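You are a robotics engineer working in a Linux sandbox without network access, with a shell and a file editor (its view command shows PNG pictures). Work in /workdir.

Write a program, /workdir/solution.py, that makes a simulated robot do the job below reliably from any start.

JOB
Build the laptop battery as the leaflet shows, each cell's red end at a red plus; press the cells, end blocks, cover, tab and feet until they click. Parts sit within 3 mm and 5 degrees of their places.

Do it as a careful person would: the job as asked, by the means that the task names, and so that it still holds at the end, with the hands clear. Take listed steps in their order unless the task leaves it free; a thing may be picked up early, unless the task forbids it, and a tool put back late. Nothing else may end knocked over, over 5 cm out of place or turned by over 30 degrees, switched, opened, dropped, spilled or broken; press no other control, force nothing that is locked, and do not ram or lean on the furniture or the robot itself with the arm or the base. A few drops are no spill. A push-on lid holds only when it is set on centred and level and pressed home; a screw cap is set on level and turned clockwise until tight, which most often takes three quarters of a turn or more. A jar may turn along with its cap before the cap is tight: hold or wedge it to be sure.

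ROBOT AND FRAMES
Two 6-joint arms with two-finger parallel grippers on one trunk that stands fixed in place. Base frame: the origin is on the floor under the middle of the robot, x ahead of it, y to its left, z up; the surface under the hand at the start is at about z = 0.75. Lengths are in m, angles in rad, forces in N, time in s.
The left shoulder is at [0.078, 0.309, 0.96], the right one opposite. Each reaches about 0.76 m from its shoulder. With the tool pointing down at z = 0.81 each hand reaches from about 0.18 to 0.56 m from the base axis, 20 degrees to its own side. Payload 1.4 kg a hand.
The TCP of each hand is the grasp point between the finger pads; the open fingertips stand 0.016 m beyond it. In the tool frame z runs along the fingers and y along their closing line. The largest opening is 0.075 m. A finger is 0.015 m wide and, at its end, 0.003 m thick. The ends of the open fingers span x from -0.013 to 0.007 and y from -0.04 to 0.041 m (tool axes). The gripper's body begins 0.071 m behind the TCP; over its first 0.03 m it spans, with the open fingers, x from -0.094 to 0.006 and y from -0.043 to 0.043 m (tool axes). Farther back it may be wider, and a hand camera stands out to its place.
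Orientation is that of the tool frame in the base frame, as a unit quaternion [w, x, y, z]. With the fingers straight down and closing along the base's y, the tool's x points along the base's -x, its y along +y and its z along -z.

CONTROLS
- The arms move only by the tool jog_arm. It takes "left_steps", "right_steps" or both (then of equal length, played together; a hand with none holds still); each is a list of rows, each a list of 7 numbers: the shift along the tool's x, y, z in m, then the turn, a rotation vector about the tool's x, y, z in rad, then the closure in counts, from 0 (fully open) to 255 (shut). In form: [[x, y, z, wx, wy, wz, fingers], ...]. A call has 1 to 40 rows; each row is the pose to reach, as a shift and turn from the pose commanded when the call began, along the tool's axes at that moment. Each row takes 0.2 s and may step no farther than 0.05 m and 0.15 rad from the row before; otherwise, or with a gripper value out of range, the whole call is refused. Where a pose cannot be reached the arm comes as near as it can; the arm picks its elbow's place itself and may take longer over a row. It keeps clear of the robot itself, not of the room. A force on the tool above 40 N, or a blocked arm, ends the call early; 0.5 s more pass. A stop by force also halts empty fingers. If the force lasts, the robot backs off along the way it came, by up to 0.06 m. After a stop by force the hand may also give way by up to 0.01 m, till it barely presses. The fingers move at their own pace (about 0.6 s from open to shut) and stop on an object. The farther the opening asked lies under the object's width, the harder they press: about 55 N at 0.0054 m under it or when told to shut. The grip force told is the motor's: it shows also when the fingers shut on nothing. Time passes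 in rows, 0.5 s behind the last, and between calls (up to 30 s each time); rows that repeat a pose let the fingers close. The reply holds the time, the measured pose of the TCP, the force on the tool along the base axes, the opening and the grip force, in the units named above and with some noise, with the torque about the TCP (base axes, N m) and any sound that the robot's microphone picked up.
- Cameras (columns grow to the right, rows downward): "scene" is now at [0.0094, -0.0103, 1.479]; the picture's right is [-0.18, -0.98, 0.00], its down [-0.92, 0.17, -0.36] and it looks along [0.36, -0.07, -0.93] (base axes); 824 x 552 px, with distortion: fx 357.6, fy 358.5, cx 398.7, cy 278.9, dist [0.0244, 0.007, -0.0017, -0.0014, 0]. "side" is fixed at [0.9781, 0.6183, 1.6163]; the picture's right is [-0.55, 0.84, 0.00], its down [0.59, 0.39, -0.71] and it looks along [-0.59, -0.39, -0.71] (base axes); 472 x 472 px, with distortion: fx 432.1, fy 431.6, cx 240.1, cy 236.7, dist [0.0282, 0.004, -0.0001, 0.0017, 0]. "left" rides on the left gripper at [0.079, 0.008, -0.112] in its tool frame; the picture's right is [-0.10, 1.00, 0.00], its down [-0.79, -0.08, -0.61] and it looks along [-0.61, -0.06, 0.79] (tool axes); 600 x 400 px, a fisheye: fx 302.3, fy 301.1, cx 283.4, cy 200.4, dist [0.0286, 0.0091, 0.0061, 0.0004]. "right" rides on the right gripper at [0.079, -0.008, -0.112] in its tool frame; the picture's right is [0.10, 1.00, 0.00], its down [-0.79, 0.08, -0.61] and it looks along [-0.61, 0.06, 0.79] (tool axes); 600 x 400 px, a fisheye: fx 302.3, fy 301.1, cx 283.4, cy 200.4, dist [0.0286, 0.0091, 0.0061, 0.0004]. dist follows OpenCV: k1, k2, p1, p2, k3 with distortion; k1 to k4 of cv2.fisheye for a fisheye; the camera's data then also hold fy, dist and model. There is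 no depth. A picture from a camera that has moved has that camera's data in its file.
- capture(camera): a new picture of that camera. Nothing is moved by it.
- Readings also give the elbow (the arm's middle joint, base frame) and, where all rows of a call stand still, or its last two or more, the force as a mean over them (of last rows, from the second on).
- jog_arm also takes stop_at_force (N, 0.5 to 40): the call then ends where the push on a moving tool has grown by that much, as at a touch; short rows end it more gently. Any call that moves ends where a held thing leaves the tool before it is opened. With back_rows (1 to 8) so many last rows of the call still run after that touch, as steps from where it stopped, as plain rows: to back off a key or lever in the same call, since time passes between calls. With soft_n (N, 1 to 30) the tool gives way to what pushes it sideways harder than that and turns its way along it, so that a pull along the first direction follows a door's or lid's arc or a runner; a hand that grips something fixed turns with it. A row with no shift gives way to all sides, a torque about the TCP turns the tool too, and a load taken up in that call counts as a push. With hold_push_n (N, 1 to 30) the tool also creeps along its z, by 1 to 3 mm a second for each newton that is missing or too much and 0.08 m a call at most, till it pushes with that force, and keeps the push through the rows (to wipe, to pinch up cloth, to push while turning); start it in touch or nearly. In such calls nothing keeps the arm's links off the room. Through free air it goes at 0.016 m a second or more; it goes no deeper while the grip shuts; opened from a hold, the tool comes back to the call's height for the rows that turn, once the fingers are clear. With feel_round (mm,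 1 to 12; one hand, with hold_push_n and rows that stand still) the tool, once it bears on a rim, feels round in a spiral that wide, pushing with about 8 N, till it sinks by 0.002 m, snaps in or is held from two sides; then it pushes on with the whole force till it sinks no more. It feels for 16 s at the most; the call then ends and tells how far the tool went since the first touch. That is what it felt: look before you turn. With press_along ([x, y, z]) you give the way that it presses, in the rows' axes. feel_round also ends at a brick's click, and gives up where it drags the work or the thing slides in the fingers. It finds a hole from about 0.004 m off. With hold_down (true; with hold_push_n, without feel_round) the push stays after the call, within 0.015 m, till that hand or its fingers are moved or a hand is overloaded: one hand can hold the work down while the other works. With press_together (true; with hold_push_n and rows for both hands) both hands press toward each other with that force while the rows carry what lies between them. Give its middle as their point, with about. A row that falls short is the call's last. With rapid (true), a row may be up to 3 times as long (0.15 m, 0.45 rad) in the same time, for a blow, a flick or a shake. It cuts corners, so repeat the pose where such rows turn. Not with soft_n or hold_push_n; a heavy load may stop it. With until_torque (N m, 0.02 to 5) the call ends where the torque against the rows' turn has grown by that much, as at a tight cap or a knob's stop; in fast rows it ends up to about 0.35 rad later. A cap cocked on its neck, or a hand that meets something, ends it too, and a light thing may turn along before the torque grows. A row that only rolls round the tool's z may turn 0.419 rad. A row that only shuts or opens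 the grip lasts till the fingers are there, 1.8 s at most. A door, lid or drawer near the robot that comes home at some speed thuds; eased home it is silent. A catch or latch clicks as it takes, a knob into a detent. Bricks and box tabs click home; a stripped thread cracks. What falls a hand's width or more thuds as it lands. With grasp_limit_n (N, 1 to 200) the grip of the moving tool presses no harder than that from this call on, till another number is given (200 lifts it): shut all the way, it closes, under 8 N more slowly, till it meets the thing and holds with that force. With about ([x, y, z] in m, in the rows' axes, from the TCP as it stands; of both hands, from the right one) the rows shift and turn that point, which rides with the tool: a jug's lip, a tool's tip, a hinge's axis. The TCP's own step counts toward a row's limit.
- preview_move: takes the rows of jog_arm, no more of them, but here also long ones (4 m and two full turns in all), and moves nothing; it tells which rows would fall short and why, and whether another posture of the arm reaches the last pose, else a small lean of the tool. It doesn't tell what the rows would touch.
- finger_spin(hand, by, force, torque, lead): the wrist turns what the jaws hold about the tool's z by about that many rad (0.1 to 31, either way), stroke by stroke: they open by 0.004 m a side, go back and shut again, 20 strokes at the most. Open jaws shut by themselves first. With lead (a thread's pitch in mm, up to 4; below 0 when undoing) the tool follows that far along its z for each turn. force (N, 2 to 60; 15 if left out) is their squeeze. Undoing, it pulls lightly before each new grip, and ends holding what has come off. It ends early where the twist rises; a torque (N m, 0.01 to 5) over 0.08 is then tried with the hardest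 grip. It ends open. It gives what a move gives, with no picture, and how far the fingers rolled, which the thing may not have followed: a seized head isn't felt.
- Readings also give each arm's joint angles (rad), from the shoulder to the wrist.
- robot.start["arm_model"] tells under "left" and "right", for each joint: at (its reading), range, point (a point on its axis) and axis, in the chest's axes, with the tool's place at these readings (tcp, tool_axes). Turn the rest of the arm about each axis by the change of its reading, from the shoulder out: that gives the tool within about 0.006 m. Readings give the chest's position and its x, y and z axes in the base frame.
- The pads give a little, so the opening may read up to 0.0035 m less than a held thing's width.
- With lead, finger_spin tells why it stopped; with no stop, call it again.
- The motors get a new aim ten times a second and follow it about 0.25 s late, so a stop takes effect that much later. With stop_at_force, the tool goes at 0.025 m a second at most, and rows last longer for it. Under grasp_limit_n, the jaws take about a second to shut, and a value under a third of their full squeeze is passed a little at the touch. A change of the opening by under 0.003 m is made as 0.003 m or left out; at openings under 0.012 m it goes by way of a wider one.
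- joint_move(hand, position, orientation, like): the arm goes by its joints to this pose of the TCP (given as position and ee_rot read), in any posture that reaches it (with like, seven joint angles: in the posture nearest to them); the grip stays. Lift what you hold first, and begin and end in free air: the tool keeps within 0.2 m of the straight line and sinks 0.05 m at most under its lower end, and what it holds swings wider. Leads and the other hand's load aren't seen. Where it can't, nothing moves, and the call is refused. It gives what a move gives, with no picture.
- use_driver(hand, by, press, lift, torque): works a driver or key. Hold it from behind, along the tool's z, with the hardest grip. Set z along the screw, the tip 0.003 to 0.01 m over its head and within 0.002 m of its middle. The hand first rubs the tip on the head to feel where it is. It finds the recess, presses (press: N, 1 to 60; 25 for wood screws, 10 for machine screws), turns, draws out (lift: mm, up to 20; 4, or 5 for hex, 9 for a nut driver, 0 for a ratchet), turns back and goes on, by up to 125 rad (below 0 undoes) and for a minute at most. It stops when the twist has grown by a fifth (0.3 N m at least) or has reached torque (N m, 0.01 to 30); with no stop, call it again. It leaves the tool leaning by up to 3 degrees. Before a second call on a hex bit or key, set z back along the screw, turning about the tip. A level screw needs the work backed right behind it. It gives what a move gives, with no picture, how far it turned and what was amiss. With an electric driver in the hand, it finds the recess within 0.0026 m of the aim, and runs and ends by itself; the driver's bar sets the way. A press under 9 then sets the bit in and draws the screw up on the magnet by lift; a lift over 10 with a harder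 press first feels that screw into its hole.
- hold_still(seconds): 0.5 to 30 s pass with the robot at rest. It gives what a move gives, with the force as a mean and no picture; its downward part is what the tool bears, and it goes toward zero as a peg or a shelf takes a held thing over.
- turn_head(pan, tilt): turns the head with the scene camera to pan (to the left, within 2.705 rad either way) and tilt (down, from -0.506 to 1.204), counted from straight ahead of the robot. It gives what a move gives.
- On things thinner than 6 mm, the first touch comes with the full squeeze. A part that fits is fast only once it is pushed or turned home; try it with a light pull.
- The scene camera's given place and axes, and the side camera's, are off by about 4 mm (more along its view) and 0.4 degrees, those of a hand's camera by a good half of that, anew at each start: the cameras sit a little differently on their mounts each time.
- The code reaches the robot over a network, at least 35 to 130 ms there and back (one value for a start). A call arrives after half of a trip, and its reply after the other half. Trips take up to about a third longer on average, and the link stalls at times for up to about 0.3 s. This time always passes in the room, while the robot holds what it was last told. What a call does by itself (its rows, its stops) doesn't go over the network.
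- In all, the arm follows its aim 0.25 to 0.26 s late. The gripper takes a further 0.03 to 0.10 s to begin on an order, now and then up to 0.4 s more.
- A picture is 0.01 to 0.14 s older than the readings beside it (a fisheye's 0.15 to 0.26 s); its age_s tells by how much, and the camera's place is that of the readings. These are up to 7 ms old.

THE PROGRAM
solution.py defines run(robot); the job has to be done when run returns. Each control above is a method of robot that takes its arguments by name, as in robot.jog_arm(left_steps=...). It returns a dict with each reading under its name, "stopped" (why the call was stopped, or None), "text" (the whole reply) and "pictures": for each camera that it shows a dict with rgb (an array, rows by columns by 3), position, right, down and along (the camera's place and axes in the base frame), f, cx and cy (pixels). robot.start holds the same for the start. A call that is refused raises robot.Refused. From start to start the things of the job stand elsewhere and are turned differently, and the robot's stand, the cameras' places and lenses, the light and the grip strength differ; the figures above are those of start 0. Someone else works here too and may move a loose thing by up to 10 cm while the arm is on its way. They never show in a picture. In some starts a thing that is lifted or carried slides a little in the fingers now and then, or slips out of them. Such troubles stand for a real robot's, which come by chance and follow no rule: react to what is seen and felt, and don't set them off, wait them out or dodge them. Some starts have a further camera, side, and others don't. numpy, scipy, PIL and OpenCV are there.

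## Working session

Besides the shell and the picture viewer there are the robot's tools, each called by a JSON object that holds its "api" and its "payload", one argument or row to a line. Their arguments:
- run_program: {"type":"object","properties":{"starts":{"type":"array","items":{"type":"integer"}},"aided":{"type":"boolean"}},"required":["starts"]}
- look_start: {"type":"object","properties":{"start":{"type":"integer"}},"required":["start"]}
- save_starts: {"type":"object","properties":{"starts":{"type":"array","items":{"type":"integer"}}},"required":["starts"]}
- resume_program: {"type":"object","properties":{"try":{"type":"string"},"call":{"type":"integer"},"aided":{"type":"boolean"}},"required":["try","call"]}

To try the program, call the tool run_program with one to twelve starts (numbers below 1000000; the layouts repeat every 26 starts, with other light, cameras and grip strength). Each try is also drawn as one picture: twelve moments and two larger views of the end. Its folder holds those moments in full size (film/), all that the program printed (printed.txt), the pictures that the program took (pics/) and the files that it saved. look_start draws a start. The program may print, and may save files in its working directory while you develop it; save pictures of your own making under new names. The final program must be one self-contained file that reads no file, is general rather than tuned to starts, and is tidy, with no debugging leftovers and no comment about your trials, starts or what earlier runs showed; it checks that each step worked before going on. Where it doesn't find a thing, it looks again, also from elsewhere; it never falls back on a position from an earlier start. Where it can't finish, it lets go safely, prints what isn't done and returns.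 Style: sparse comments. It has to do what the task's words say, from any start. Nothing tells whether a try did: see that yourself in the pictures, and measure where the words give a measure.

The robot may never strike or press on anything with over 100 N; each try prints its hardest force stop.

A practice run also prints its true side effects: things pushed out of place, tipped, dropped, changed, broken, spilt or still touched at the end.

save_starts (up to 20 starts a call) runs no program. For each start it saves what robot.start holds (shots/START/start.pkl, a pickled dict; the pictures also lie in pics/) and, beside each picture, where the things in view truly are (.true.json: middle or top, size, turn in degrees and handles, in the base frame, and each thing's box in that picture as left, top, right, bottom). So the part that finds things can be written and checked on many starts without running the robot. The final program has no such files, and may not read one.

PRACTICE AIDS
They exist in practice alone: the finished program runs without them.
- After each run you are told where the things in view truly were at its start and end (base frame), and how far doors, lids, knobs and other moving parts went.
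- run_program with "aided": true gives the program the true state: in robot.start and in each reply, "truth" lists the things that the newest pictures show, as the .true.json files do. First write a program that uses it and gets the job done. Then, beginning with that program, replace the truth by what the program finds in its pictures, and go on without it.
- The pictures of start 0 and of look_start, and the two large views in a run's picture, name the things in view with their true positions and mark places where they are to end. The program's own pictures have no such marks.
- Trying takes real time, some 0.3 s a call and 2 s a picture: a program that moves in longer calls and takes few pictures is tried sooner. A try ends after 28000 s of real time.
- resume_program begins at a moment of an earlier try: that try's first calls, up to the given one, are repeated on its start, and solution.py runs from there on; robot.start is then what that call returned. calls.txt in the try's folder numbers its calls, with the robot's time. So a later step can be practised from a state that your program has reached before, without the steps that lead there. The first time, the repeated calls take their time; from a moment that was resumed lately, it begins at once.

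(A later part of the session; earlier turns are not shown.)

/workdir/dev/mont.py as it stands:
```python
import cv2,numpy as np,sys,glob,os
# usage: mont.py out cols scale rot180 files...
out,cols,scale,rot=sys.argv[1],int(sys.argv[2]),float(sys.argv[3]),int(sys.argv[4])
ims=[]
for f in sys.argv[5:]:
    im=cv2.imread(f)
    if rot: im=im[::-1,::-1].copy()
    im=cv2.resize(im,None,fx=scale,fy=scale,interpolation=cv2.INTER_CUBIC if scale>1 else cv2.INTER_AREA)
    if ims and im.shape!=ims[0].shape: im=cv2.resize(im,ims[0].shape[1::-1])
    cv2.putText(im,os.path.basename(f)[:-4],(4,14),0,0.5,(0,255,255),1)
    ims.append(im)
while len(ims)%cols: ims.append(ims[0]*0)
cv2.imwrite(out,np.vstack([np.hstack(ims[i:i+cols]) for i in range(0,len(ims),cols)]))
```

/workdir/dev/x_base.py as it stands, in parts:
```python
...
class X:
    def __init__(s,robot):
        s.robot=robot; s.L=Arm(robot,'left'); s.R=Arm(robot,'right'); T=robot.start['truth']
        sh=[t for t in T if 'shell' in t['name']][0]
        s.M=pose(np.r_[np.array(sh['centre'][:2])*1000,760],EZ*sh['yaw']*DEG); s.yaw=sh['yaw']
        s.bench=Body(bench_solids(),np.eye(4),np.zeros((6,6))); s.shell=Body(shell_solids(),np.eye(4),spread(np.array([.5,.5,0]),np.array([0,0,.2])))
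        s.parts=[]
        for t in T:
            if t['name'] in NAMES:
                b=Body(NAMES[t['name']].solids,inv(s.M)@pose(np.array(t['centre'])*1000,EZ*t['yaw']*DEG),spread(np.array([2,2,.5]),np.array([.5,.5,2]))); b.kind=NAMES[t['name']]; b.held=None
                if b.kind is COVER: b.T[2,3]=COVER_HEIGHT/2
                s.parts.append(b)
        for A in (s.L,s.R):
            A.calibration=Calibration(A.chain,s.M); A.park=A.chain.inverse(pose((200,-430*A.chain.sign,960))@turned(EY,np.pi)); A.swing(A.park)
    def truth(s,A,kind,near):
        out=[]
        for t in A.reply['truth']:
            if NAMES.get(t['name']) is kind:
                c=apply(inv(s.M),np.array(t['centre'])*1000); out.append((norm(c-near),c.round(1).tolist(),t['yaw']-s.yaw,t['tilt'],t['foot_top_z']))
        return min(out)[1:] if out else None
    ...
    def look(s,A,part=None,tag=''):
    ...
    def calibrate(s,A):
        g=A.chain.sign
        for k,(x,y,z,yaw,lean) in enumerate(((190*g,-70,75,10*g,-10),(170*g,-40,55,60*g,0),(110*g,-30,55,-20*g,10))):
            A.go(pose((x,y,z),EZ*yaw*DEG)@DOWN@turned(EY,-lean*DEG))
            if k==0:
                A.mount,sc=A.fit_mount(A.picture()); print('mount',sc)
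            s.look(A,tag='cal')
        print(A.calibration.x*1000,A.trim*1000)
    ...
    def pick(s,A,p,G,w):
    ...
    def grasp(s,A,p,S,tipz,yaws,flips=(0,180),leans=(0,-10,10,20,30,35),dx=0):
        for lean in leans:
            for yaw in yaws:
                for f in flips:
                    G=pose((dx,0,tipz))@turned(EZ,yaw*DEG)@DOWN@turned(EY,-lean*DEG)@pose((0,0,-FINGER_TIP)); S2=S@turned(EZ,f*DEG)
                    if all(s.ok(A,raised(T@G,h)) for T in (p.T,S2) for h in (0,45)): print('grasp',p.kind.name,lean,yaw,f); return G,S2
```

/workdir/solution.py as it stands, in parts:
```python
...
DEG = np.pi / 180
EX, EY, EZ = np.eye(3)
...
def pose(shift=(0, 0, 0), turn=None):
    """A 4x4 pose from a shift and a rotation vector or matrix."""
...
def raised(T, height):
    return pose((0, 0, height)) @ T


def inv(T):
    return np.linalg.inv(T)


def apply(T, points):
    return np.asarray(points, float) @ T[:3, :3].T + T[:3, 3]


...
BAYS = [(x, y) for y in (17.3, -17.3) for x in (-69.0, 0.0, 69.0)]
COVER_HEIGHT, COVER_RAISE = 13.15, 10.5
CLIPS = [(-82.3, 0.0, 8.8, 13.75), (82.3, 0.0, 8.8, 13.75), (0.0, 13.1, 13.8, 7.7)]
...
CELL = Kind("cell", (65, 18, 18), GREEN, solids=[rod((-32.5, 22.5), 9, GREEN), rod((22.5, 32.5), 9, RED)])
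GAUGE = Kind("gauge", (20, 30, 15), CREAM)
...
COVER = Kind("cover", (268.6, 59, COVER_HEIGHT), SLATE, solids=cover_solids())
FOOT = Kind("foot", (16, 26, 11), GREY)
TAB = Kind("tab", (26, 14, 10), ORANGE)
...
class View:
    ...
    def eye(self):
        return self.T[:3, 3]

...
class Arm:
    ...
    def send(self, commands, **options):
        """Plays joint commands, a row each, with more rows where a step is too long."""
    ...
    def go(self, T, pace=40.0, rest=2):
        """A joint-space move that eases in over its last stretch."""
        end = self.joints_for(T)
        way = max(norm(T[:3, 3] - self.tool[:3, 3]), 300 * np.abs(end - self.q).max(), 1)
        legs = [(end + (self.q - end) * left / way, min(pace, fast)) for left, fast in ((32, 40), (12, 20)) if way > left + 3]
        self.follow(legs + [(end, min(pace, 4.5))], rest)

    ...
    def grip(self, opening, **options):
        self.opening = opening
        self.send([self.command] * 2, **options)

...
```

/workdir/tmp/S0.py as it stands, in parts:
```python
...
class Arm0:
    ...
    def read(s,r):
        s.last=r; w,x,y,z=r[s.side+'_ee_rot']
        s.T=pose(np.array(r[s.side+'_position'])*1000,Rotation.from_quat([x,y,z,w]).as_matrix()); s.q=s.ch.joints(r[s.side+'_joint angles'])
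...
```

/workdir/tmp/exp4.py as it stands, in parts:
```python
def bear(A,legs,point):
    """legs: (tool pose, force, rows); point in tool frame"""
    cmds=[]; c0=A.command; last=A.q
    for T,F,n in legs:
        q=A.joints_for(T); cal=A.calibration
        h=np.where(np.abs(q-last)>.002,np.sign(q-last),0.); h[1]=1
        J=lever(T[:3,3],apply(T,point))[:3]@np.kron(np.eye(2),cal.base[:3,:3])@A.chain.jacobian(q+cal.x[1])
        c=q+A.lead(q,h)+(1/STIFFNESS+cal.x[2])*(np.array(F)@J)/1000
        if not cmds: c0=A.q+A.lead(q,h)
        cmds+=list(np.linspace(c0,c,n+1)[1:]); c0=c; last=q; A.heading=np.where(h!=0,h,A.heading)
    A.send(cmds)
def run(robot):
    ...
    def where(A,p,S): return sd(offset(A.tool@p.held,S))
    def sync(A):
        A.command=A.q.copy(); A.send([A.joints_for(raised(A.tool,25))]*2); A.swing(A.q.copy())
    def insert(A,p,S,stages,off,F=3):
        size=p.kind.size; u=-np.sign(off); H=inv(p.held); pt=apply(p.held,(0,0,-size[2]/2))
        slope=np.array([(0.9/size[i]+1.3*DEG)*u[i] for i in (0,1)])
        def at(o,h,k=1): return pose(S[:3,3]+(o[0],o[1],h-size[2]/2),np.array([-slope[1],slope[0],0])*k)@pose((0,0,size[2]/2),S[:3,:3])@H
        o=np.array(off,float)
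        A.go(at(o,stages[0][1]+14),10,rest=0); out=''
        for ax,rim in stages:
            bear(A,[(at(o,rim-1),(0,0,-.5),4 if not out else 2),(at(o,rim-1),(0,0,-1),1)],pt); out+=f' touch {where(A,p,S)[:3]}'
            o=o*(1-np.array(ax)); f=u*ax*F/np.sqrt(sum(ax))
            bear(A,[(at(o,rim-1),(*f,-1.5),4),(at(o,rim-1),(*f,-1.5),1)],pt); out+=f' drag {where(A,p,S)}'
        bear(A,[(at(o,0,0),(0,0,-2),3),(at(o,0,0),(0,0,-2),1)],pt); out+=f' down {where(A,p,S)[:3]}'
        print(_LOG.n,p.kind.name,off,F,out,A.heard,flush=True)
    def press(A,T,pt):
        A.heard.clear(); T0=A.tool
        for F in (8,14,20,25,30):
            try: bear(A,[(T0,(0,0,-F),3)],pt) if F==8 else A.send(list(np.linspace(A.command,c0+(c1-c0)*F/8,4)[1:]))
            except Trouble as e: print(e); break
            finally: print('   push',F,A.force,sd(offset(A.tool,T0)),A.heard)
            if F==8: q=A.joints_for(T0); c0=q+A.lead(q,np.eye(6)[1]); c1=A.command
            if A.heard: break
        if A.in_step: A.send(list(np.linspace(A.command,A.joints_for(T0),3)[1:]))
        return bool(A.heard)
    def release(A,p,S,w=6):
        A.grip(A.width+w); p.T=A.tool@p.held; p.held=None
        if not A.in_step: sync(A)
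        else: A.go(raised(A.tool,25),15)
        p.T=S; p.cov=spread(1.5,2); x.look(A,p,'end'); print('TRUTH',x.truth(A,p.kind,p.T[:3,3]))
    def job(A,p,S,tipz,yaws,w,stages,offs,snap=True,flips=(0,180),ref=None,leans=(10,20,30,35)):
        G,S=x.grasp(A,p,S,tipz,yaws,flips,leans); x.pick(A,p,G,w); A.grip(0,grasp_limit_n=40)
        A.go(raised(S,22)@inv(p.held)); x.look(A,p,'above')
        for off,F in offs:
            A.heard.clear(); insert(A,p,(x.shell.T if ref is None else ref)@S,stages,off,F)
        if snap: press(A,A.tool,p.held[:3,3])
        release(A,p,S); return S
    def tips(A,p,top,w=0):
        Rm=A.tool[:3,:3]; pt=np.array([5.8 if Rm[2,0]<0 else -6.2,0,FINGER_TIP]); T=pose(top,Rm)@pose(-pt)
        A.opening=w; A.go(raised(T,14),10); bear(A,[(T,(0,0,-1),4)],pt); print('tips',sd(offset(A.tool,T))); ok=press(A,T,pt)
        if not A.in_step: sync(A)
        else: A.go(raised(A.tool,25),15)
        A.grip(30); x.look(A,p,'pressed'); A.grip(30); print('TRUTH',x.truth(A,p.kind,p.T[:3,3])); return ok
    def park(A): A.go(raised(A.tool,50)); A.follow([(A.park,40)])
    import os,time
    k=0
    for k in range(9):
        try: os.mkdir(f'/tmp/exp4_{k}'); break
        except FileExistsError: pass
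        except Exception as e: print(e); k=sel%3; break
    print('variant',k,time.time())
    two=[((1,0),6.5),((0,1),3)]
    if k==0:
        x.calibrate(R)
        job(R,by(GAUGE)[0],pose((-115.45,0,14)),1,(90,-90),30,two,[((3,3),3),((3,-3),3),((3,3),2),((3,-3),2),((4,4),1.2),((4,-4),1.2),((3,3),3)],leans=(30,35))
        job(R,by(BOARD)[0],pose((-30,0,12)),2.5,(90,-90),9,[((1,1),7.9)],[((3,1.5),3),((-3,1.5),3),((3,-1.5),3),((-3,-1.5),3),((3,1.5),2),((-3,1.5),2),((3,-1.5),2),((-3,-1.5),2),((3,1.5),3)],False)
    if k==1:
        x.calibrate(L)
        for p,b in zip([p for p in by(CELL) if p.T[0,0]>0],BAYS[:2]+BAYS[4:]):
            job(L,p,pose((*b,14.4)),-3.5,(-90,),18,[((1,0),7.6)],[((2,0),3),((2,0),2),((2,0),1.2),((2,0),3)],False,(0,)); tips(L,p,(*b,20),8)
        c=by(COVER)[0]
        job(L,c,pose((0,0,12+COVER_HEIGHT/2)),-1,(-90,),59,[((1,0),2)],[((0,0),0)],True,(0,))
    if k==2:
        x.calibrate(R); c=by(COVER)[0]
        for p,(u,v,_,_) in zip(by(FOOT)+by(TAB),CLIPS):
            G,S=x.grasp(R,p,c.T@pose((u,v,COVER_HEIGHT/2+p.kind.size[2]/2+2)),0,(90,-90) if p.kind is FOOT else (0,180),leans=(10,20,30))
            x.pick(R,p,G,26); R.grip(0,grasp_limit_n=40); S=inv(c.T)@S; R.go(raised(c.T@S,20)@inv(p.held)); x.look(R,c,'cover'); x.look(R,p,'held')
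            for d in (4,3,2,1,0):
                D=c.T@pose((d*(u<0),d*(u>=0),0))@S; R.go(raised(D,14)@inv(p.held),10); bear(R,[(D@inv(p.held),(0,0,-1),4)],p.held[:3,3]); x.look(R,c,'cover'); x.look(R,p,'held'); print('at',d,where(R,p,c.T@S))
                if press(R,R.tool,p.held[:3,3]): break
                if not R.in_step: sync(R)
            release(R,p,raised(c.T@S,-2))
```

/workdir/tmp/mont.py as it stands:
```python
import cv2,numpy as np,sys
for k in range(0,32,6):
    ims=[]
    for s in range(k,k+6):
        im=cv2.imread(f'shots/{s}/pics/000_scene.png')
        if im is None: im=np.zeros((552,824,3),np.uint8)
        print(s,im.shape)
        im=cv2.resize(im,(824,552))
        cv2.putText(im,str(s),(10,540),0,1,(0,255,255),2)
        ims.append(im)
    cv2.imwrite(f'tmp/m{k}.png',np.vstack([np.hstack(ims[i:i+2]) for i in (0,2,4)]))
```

```bash
cd /workdir; grep -v '^ *\[' runs/017_start5/printed.txt | sed -n 7,27p | cut -c1-190; grep -v '^ *\[' runs/017_start57/printed.txt | sed -n 3,56p | cut -c1-190; ls runs/017_start57/pics | grep png | tr '\n' ' ';  ls runs/017_start5/pics | grep png | tr '\n' ' '; python3 dev/mont.py tmp/a.png 3 1 1 $(ls runs/017_start57/pics/*left.png | sed -n '9,11p;15,17p;21,23p') $(ls runs/017_start5/pics/*right.png | sed -n '8,10p')
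```

```text
grasp gauge 30 -90 180
12 look over 0.44/222 0.0/0 0.68/108 corr [-3.26  0.07 -1.05 -0.02  0.62  0.06] part [340.23 -41.15  -2.87   0.02   0.05  10.43]
14 look near 0.49/192 0.0/0 0.3/109 corr [ 0.23 -0.24  0.51  0.04 -0.01  0.02] part [340.32 -41.44  -2.93  -0.02   0.07  10.53]
grasp err [ 0.2  -0.53 -0.89 -0.19  0.11  0.14]
18 look closed 0.53/191 0.0/0 0.11/53 corr [-0.1  -0.18 -0.19  0.04  0.11 -0.07] part [340.32 -41.44  -2.93  -0.02   0.07  10.53]
width 29.3 held [-0.92  1.59 -1.47 -0.08 -0.22  0.08]
22 look above 0.39/207 0.61/575 0.39/90 corr [ 0.7   1.37 -1.04  0.31 -0.1   0.16] part [-111.66    2.38   33.13   -0.3     0.6  -179.8 ]
28 gauge (3, 3) 3  touch [5.77 0.59 6.86] drag [-2.14  1.27  2.83  2.94 -3.77  0.42] touch [-0.56  1.95  2.34] drag [-1.44 -0.35  2.15  2.98 -3.75  0.48] down [-0.06  1.8   2.14] []
34 gauge (3, -3) 3  touch [ 5.33 -3.31  7.02] drag [-2.26 -4.86  3.37 -3.39 -3.73  0.25] touch [-0.7  -4.06  2.45] drag [ 1.6   2.8   0.89 -2.57 -4.2  -0.08] down [0.81 0.15 0.03] []
40 gauge (3, 3) 2  touch [7.16 2.21 6.79] drag [-1.69  2.    2.82  3.14 -3.94  0.33] touch [-0.56  2.29  2.18] drag [-1.31  0.57  2.11  3.   -3.95  0.41] down [0.04 2.35 2.18] []
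46 gauge (3, -3) 2  touch [ 6.15 -3.97  7.26] drag [-1.81 -4.9   2.87 -3.02 -3.82  0.18] touch [-0.62 -4.19  2.62] drag [ 0.72  1.77  0.69 -2.74 -3.83  0.04] down [-0.08 -0.27  0.08] []
52 gauge (4, 4) 1.2  touch [6.75 3.01 6.59] drag [-0.99  1.47  2.54  2.85 -3.96  0.31] touch [-0.15  1.93  2.02] drag [-0.85  0.71  2.04  3.16 -3.72  0.34] down [0.2  2.05 2.01] []
58 gauge (4, -4) 1.2  touch [ 6.89 -4.78  7.14] drag [-1.53 -3.94  2.83 -2.95 -3.8   0.01] touch [-0.3  -3.28  2.37] drag [-0.29 -1.79  2.24 -3.01 -4.17 -0.15] down [-1.43 -3.99  1.95] []
64 gauge (3, 3) 3  touch [5.93 1.02 6.72] drag [-2.18 -1.2   3.71  2.6  -3.78  0.6 ] touch [-0.2   0.25  0.68] drag [-2.34 -3.32  0.33  2.28 -4.13  0.29] down [ 0.02 -0.39  0.12] []
   push 8 [ 3.2  1.5 11. ] [ 0.16 -0.92 -1.36 -0.01 -0.3   0.06] []
   push 14 [-1.  -1.2 16.9] [ 1.12 -2.45 -2.98 -0.39 -0.84  0.12] []
   push 20 [-2.6 -2.6 23.3] [ 2.84 -4.42 -5.74 -0.84 -1.2   0.11] []
   push 25 [ 1.3  1.6 26.7] [  4.65  -7.09 -11.94  -1.43  -1.81   0.13] []
   push 30 [-0.8 -1.5 31.2] [  5.38  -7.8  -13.29  -1.57  -1.97   0.23] []
73 look end 0.43/214 0.57/389 0.84/100 corr [-0.28 -0.68 -1.04  0.   -0.02  0.1 ] part [-114.66    0.21   14.1    -0.1     0.24 -179.92]
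TRUTH ([-116.0, 0.0, 14.0], 180.0, 0, [0.766, 0.781])
mount 0.28146883922265736
5 look cal 0.46/426 0.65/447 corr [1.89 3.77 0.66 1.14 3.07 8.32] part None
7 look cal 0.47/391 0.67/222 corr [-2.9  -3.03 -0.27 -0.67  0.13 -0.03] part None
9 look cal 0.56/210 0.79/949 corr [-0.53 -1.58  0.16 -0.02 -0.3  -0.02] part None
grasp cell 10 -90 0
12 look over 0.53/490 0.0/0 0.47/196 corr [-0.12  0.71 -0.75  0.03 -0.27 -0.11] part [-278.06  -98.49    8.73    0.01    0.53   -0.18]
14 look near 0.52/511 0.0/0 0.41/219 corr [-0.36  0.54  0.83  0.09 -0.08  0.19] part [-278.2   -98.29    8.63    0.03    0.61   -0.27]
grasp err [-0.62 -0.14 -0.29 -0.04  0.15  0.09]
18 look closed 0.51/519 0.0/0 0.35/138 corr [-0.02  0.29 -0.15  0.09 -0.04 -0.12] part [-278.09  -98.04    8.72    0.02    0.62   -0.39]
width 17.3 held [-0.84  0.3  -0.49  0.04 -0.11  0.05]
22 look above 0.55/220 0.58/473 0.4/134 corr [-0.49  0.04  1.32  0.15  0.01  0.22] part [-69.66  15.78  35.76  -0.03  -0.41   0.3 ]
26 cell (2, 0) 3  touch [ 0.34 -2.56  4.08] drag [-2.75 -1.24  2.89 -0.37 -1.21  0.05] down [ 0.05 -0.62  2.2 ] []
30 cell (2, 0) 2  touch [ 0.36 -1.32  3.15] drag [-1.92 -0.58  2.33 -0.43 -1.38  0.12] down [ 0.14 -0.94  1.7 ] []
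34 cell (2, 0) 1.2  touch [-0.5  -0.83  2.95] drag [-1.81 -0.04  2.69 -0.26 -1.54  0.15] down [-0.65 -0.34  2.09] []
38 cell (2, 0) 3  touch [ 0.8  -1.32  3.08] drag [-2.58 -1.46  2.34 -0.46 -1.17  0.08] down [ 0.41 -1.06  1.63] []
41 look end 0.48/267 0.13/460 0.13/180 corr [-0.4  -0.43 -1.   -0.02  0.08 -0.01] part [-68.86  17.3   14.4    0.     0.     0.05]
TRUTH ([-70.0, 15.0, 34.0], 0.0, 4, [0.782, 0.805])
tips [-0.02 -0.83 -1.9  -0.58 -0.16  0.15]
   push 8 [-8.4  7.3  7.6] [ -0.62  -1.76 -10.02  -0.64   0.27  -0.01] []
   push 14 [ 2.9 -1.5 13.3] [ -0.67  -1.74 -13.75  -0.78   0.24   0.01] []
   push 20 [ 2.1 -0.9 18.3] [ -1.46  -1.91 -14.77  -0.87   0.29   0.08] []
   push 25 [-2.   1.1 24. ] [ -1.16  -2.4  -15.99  -1.21   0.4    0.11] []
   push 30 [ 4.1 -3.2 28.9] [ -2.35  -4.64 -19.03  -1.55   0.64   0.08] []
52 look pressed 0.43/202 0.13/531 0.36/212 corr [-0.62 -0.21 -0.37 -0.09  0.17  0.1 ] part [-64.7   12.84  18.01   0.22  -2.21   0.2 ]
TRUTH ([-65.0, 13.0, 20.0], 0.0, 4, [0.769, 0.79])
grasp cell 20 -90 0
56 look over 0.49/280 0.14/149 0.46/198 corr [ 0.24  0.07 -0.38  0.04 -0.05 -0.16] part [-182.29  -40.24    8.81    0.01    0.41    0.07]
58 look near 0.54/303 0.1/68 0.39/208 corr [ 0.22  0.76  0.98  0.14 -0.07  0.05] part [-182.46  -40.1     8.72   -0.02    0.43   -0.51]
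grasp err [-1.48  0.59 -0.57  0.17  0.2   0.2 ]
62 look closed 0.61/309 0.11/40 0.31/125 corr [-0.43  0.1   0.12  0.04 -0.01 -0.03] part [-182.36  -39.51    8.82   -0.03    0.54   -0.43]
width 17.2 held [-2.32  0.25 -0.17  0.15 -0.12  0.16]
66 look above 0.47/96 0.13/416 0.32/120 corr [-0.36  1.07  0.92  0.08 -0.03  0.09] part [-2.51 20.48 36.96  0.45 -0.39  0.26]
70 cell (2, 0) 3  touch [-0.37 -1.64 10.12] drag [-2.89 -1.01  9.43 -0.47 -1.19  0.27] down [0.33 0.01 7.37] []
74 cell (2, 0) 2  touch [ 0.26 -3.52  8.85] drag [-2.16 -2.42  8.24 -0.47 -1.32  0.23] down [-0.02 -1.24  7.21] []
78 cell (2, 0) 1.2  touch [-0.65 -1.9   4.28] drag [-2.01 -0.7   2.94 -0.46 -1.56 -0.05] down [-0.95 -1.72  2.9 ] []
82 cell (2, 0) 3  touch [-1.07 -4.05  4.96] drag [-4.01 -2.66  4.1  -0.64 -1.28  0.11] down [-1.53 -3.01  3.21] []
85 look end 0.46/128 0.13/443 0.31/151 corr [-0.94 -1.05 -2.22 -0.26  0.22  0.08] part [ 2.55 10.29 15.23  0.03  4.39 -0.79]
TRUTH ([-1.0, 10.0, 20.0], -2.0, 15, [0.765, 0.794])
tips [-2.48 -1.27  3.29 -0.55  0.43  0.13]
   push 8 [-3.1  2.4  9.6] [-0.8  -0.49 -1.35 -0.24  0.13  0.04] []
   push 14 [-5.9  5.3 16. ] [-0.14 -1.44 -3.75 -0.31  0.16 -0.07] []
   push 20 [-1.3  2.2 22.1] [-1.02 -2.32 -5.44 -0.7   0.5  -0.06] []
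   push 25 [ 3.  -1.8 27. ] [-2.93 -3.25 -7.91 -1.06  0.82  0.03] []
   push 30 [-4.4  2.9 31.7] [ -4.93  -5.11 -14.24  -1.7    1.37   0.07] []
96 look pressed 0.5/142 0.13/416 0.32/169 corr [ 0.53  0.35  1.09  0.22 -0.13  0.06] part [ 1.63 10.26 15.19  1.58  5.72 -1.82]
TRUTH ([-1.0, 10.0, 18.0], -2.0, 18, [0.762, 0.793])
grasp cell 10 -90 0
100 look over 0.62/549 0.0/0 0.46/200 corr [ 1.67 -0.08 -0.07  0.01 -0.19 -0.1 ] part [-277.85   17.64    8.69   -0.      0.68    0.03]
102 look near 0.62/523 0.0/0 0.42/222 corr [ 0.53  0.34  0.7   0.09 -0.05 -0.05] part [-278.04   17.72    8.62    0.01    0.87   -0.31]
grasp err [-0.42 -0.34  0.24  0.02  0.03 -0.02]
106 look closed 0.64/526 0.0/0 0.33/135 corr [-0.22  0.33 -0.03  0.03 -0.   -0.  ] part [-277.88   18.06    8.72    0.01    0.83   -0.85]
width 17.2 held [-1.6   0.39 -2.17  0.04 -0.2   0.42]
110 look above 0.61/158 0.08/334 0.31/137 corr [-0.17  0.45  1.03  0.07  0.    0.04] part [ -2.59 -16.86  34.23  -0.11  -1.63   0.22]
114 cell (2, 0) 3  touch [-1.46 -0.14 10.56] drag [-5.25 -1.83  6.39 -0.72 -1.15  0.28] down [-1.48 -3.34  6.56] []
000_left.png 000_right.png 000_scene.png 000_side.png 005_left.png 006_left.png 008_left.png 011_left.png 015_left.png 017_left.png 022_left.png 027_left.png 051_left.png 064_left.png 069_left.png 072_left.png 077_left.png 082_left.png 105_left.png 118_left.png 122_left.png 125_left.png 129_left.png 134_left.png 156_left.png 168_left.png 173_left.png 175_left.png 179_left.png 184_left.png 205_left.png 214_left.png 218_left.png 220_left.png 225_left.png 229_left.png 242_left.png 000_left.png 000_right.png 000_scene.png 000_side.png 005_right.png 006_right.png 008_right.png 011_right.png 014_right.png 017_right.png 022_right.png 027_right.png 090_right.png 094_right.png 097_right.png 101_right.png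 106_right.png 152_right.png 
```

View /workdir/tmp/a.png

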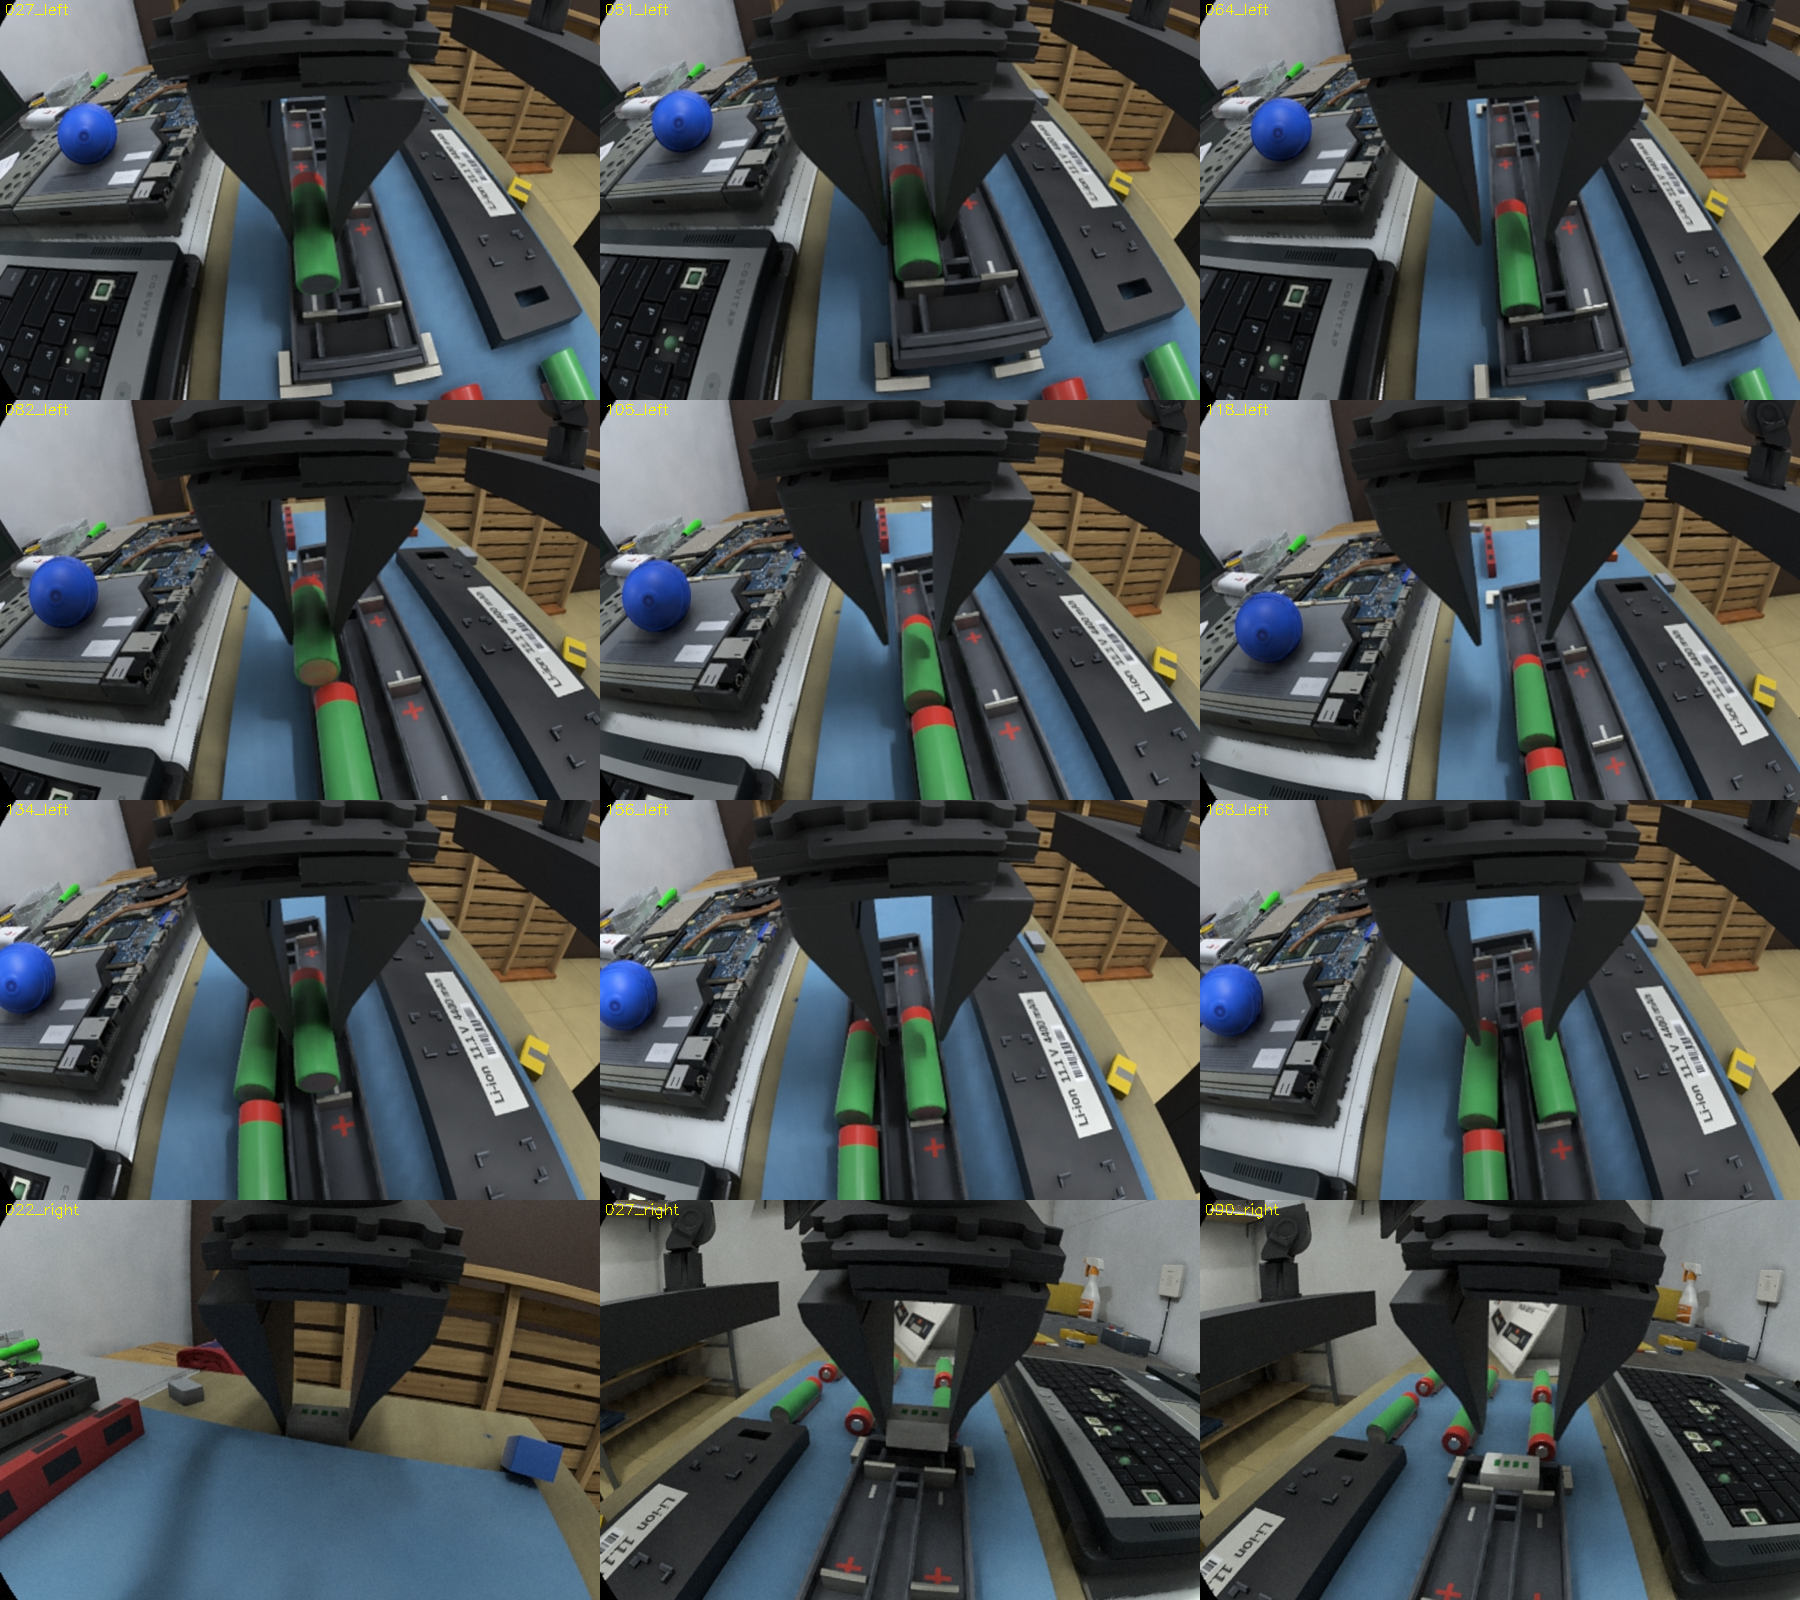

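```bash
cd /workdir
python3 - <<'EOF'
s=open('dev/x_base.py').read()
s=s.replace("""        sh=[t for t in T if 'shell' in t['name']][0]
        s.M=pose(np.r_[np.array(sh['centre'][:2])*1000,760],EZ*sh['yaw']*DEG); s.yaw=sh['yaw']""","""        sh=[t for t in T if 'mat board' in t['name']][0]
        s.M=pose(np.r_[np.array(sh['centre'][:2])*1000,760],EZ*sh['yaw']*DEG)@pose((0,40,0)); s.yaw=sh['yaw']""")
open('dev/x_base.py','w').write(s)
s=open('tmp/exp4.py').read()
s=s.replace("cmds+=list(np.linspace(c0,c,n+1)[1:]);","cmds+=list(np.linspace(c0,c,n+1)[1:]+np.r_[np.ones(n-1),0][:,None]*(q-last)/n*[0,0,0,.6,.6,.6]);")
s=s.replace("""            bear(A,[(at(o,rim-1),(*f,-1.5),4),(at(o,rim-1),(*f,-1.5),1)],pt); out+=f' drag {where(A,p,S)}'""","""            bear(A,[(at(o,rim-1),(*f,-1.2),4),(at(o,rim-1),(*f,-1.2),1)],pt); out+=f' drag {where(A,p,S)}'; slope*=1-np.array(ax)""")
s=s.replace("(0,0,-2),3),(at(o,0,0),(0,0,-2),1)]","(0,0,-1.5*(p.kind is not CELL)),3),(at(o,0,0),(0,0,0),1)]")
s=s.replace("A.grip(A.width+w);","A.send([A.q]); A.grip(A.width+(4 if A.width<12 else 12));")
s=s.replace("for F in (8,14,20,25,30):","for F in (8,14,19,23,27,31,34):")
i=s.index("    two=[")
s=s[:i]+'''    two=[((1,0),6.5),((0,1),3)]
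    if k==0:
        x.calibrate(R); p=by(GAUGE)[0]
        job(R,p,pose((-115.45,0,14)),1,(90,-90),30,two,[((3,3),5),((3,-3),5),((3,3),4),((3,-3),4),((3,3),5),((3,-3),5),((3,3),5)],False,leans=(30,35)); tips(R,p,(-115.45,0,21.5),6)
        p=by(FOOT)[1]; c=by(COVER)[0]
        job(R,p,c.T@pose((82.3,0,COVER_HEIGHT/2+7.5)),0,(90,-90),26,[((1,1),0)],[((2,2),3),((-2,2),3),((2,-2),3),((-2,-2),3),((2,2),3)],False,ref=np.eye(4)); tips(R,p,apply(p.T,(0,0,5.5)),6)
    if k==1:
        x.calibrate(L)
        for p,b in zip([p for p in by(CELL) if p.T[0,0]>0],[BAYS[i] for i in (0,2,3,5)]):
            job(L,p,pose((*b,17.5)),-3,(-90,),18,[((1,0),4.5)],[((2,0),3),((2,0),3)],False,(0,)); tips(L,p,(*b,22),6)
        c=by(COVER)[0]
        job(L,c,pose((0,0,12+COVER_HEIGHT/2)),0,(-90,),59,[((1,0),2)],[((0,0),0),((2,0),4),((-2,0),4)],False,(0,)); tips(L,c,(0,0,25),6)
        park(L); robot.capture(camera='scene'); L.grip(40); print(x.truth(L,COVER,c.T[:3,3]))
    if k==2:
        x.calibrate(R); c=by(COVER)[0]
        for p,(u,v,_,_) in zip(by(FOOT)+by(TAB),CLIPS):
            G,S=x.grasp(R,p,c.T@pose((u,v,COVER_HEIGHT/2+p.kind.size[2]/2+2)),0,(90,-90) if p.kind is FOOT else (0,180),leans=(10,20,30))
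            x.pick(R,p,G,26); R.grip(0,grasp_limit_n=200); S=inv(c.T)@S; R.go(raised(c.T@S,20)@inv(p.held)); x.look(R,c,'cover'); x.look(R,p,'held')
            for d in (4,3,2.3,1.6,1,0,0):
                D=c.T@pose((d*(u<0),d*(u>=0),0))@S; R.go(raised(D,14)@inv(p.held),10); bear(R,[(D@inv(p.held),(0,0,-.5),4)],p.held[:3,3]); x.look(R,c,'cover'); x.look(R,p,'held'); print('at',d,where(R,p,c.T@S))
                if press(R,R.tool,p.held[:3,3],(8,14,19,23)): break
                if not R.in_step: sync(R)
            release(R,p,raised(c.T@S,-2))
'''
s=s.replace("def press(A,T,pt):","def press(A,T,pt,Fs=(8,14,19,23,27,31,34)):").replace("for F in (8,14,19,23,27,31,34):","for F in Fs:")
open('tmp/exp4.py','w').write(s)
EOF
rm -rf /tmp/exp4_*; cat src/[1-6]*.py dev/x_base.py tmp/exp4.py dev/logwrap.py > solution.py
```

```text
(no output)
```

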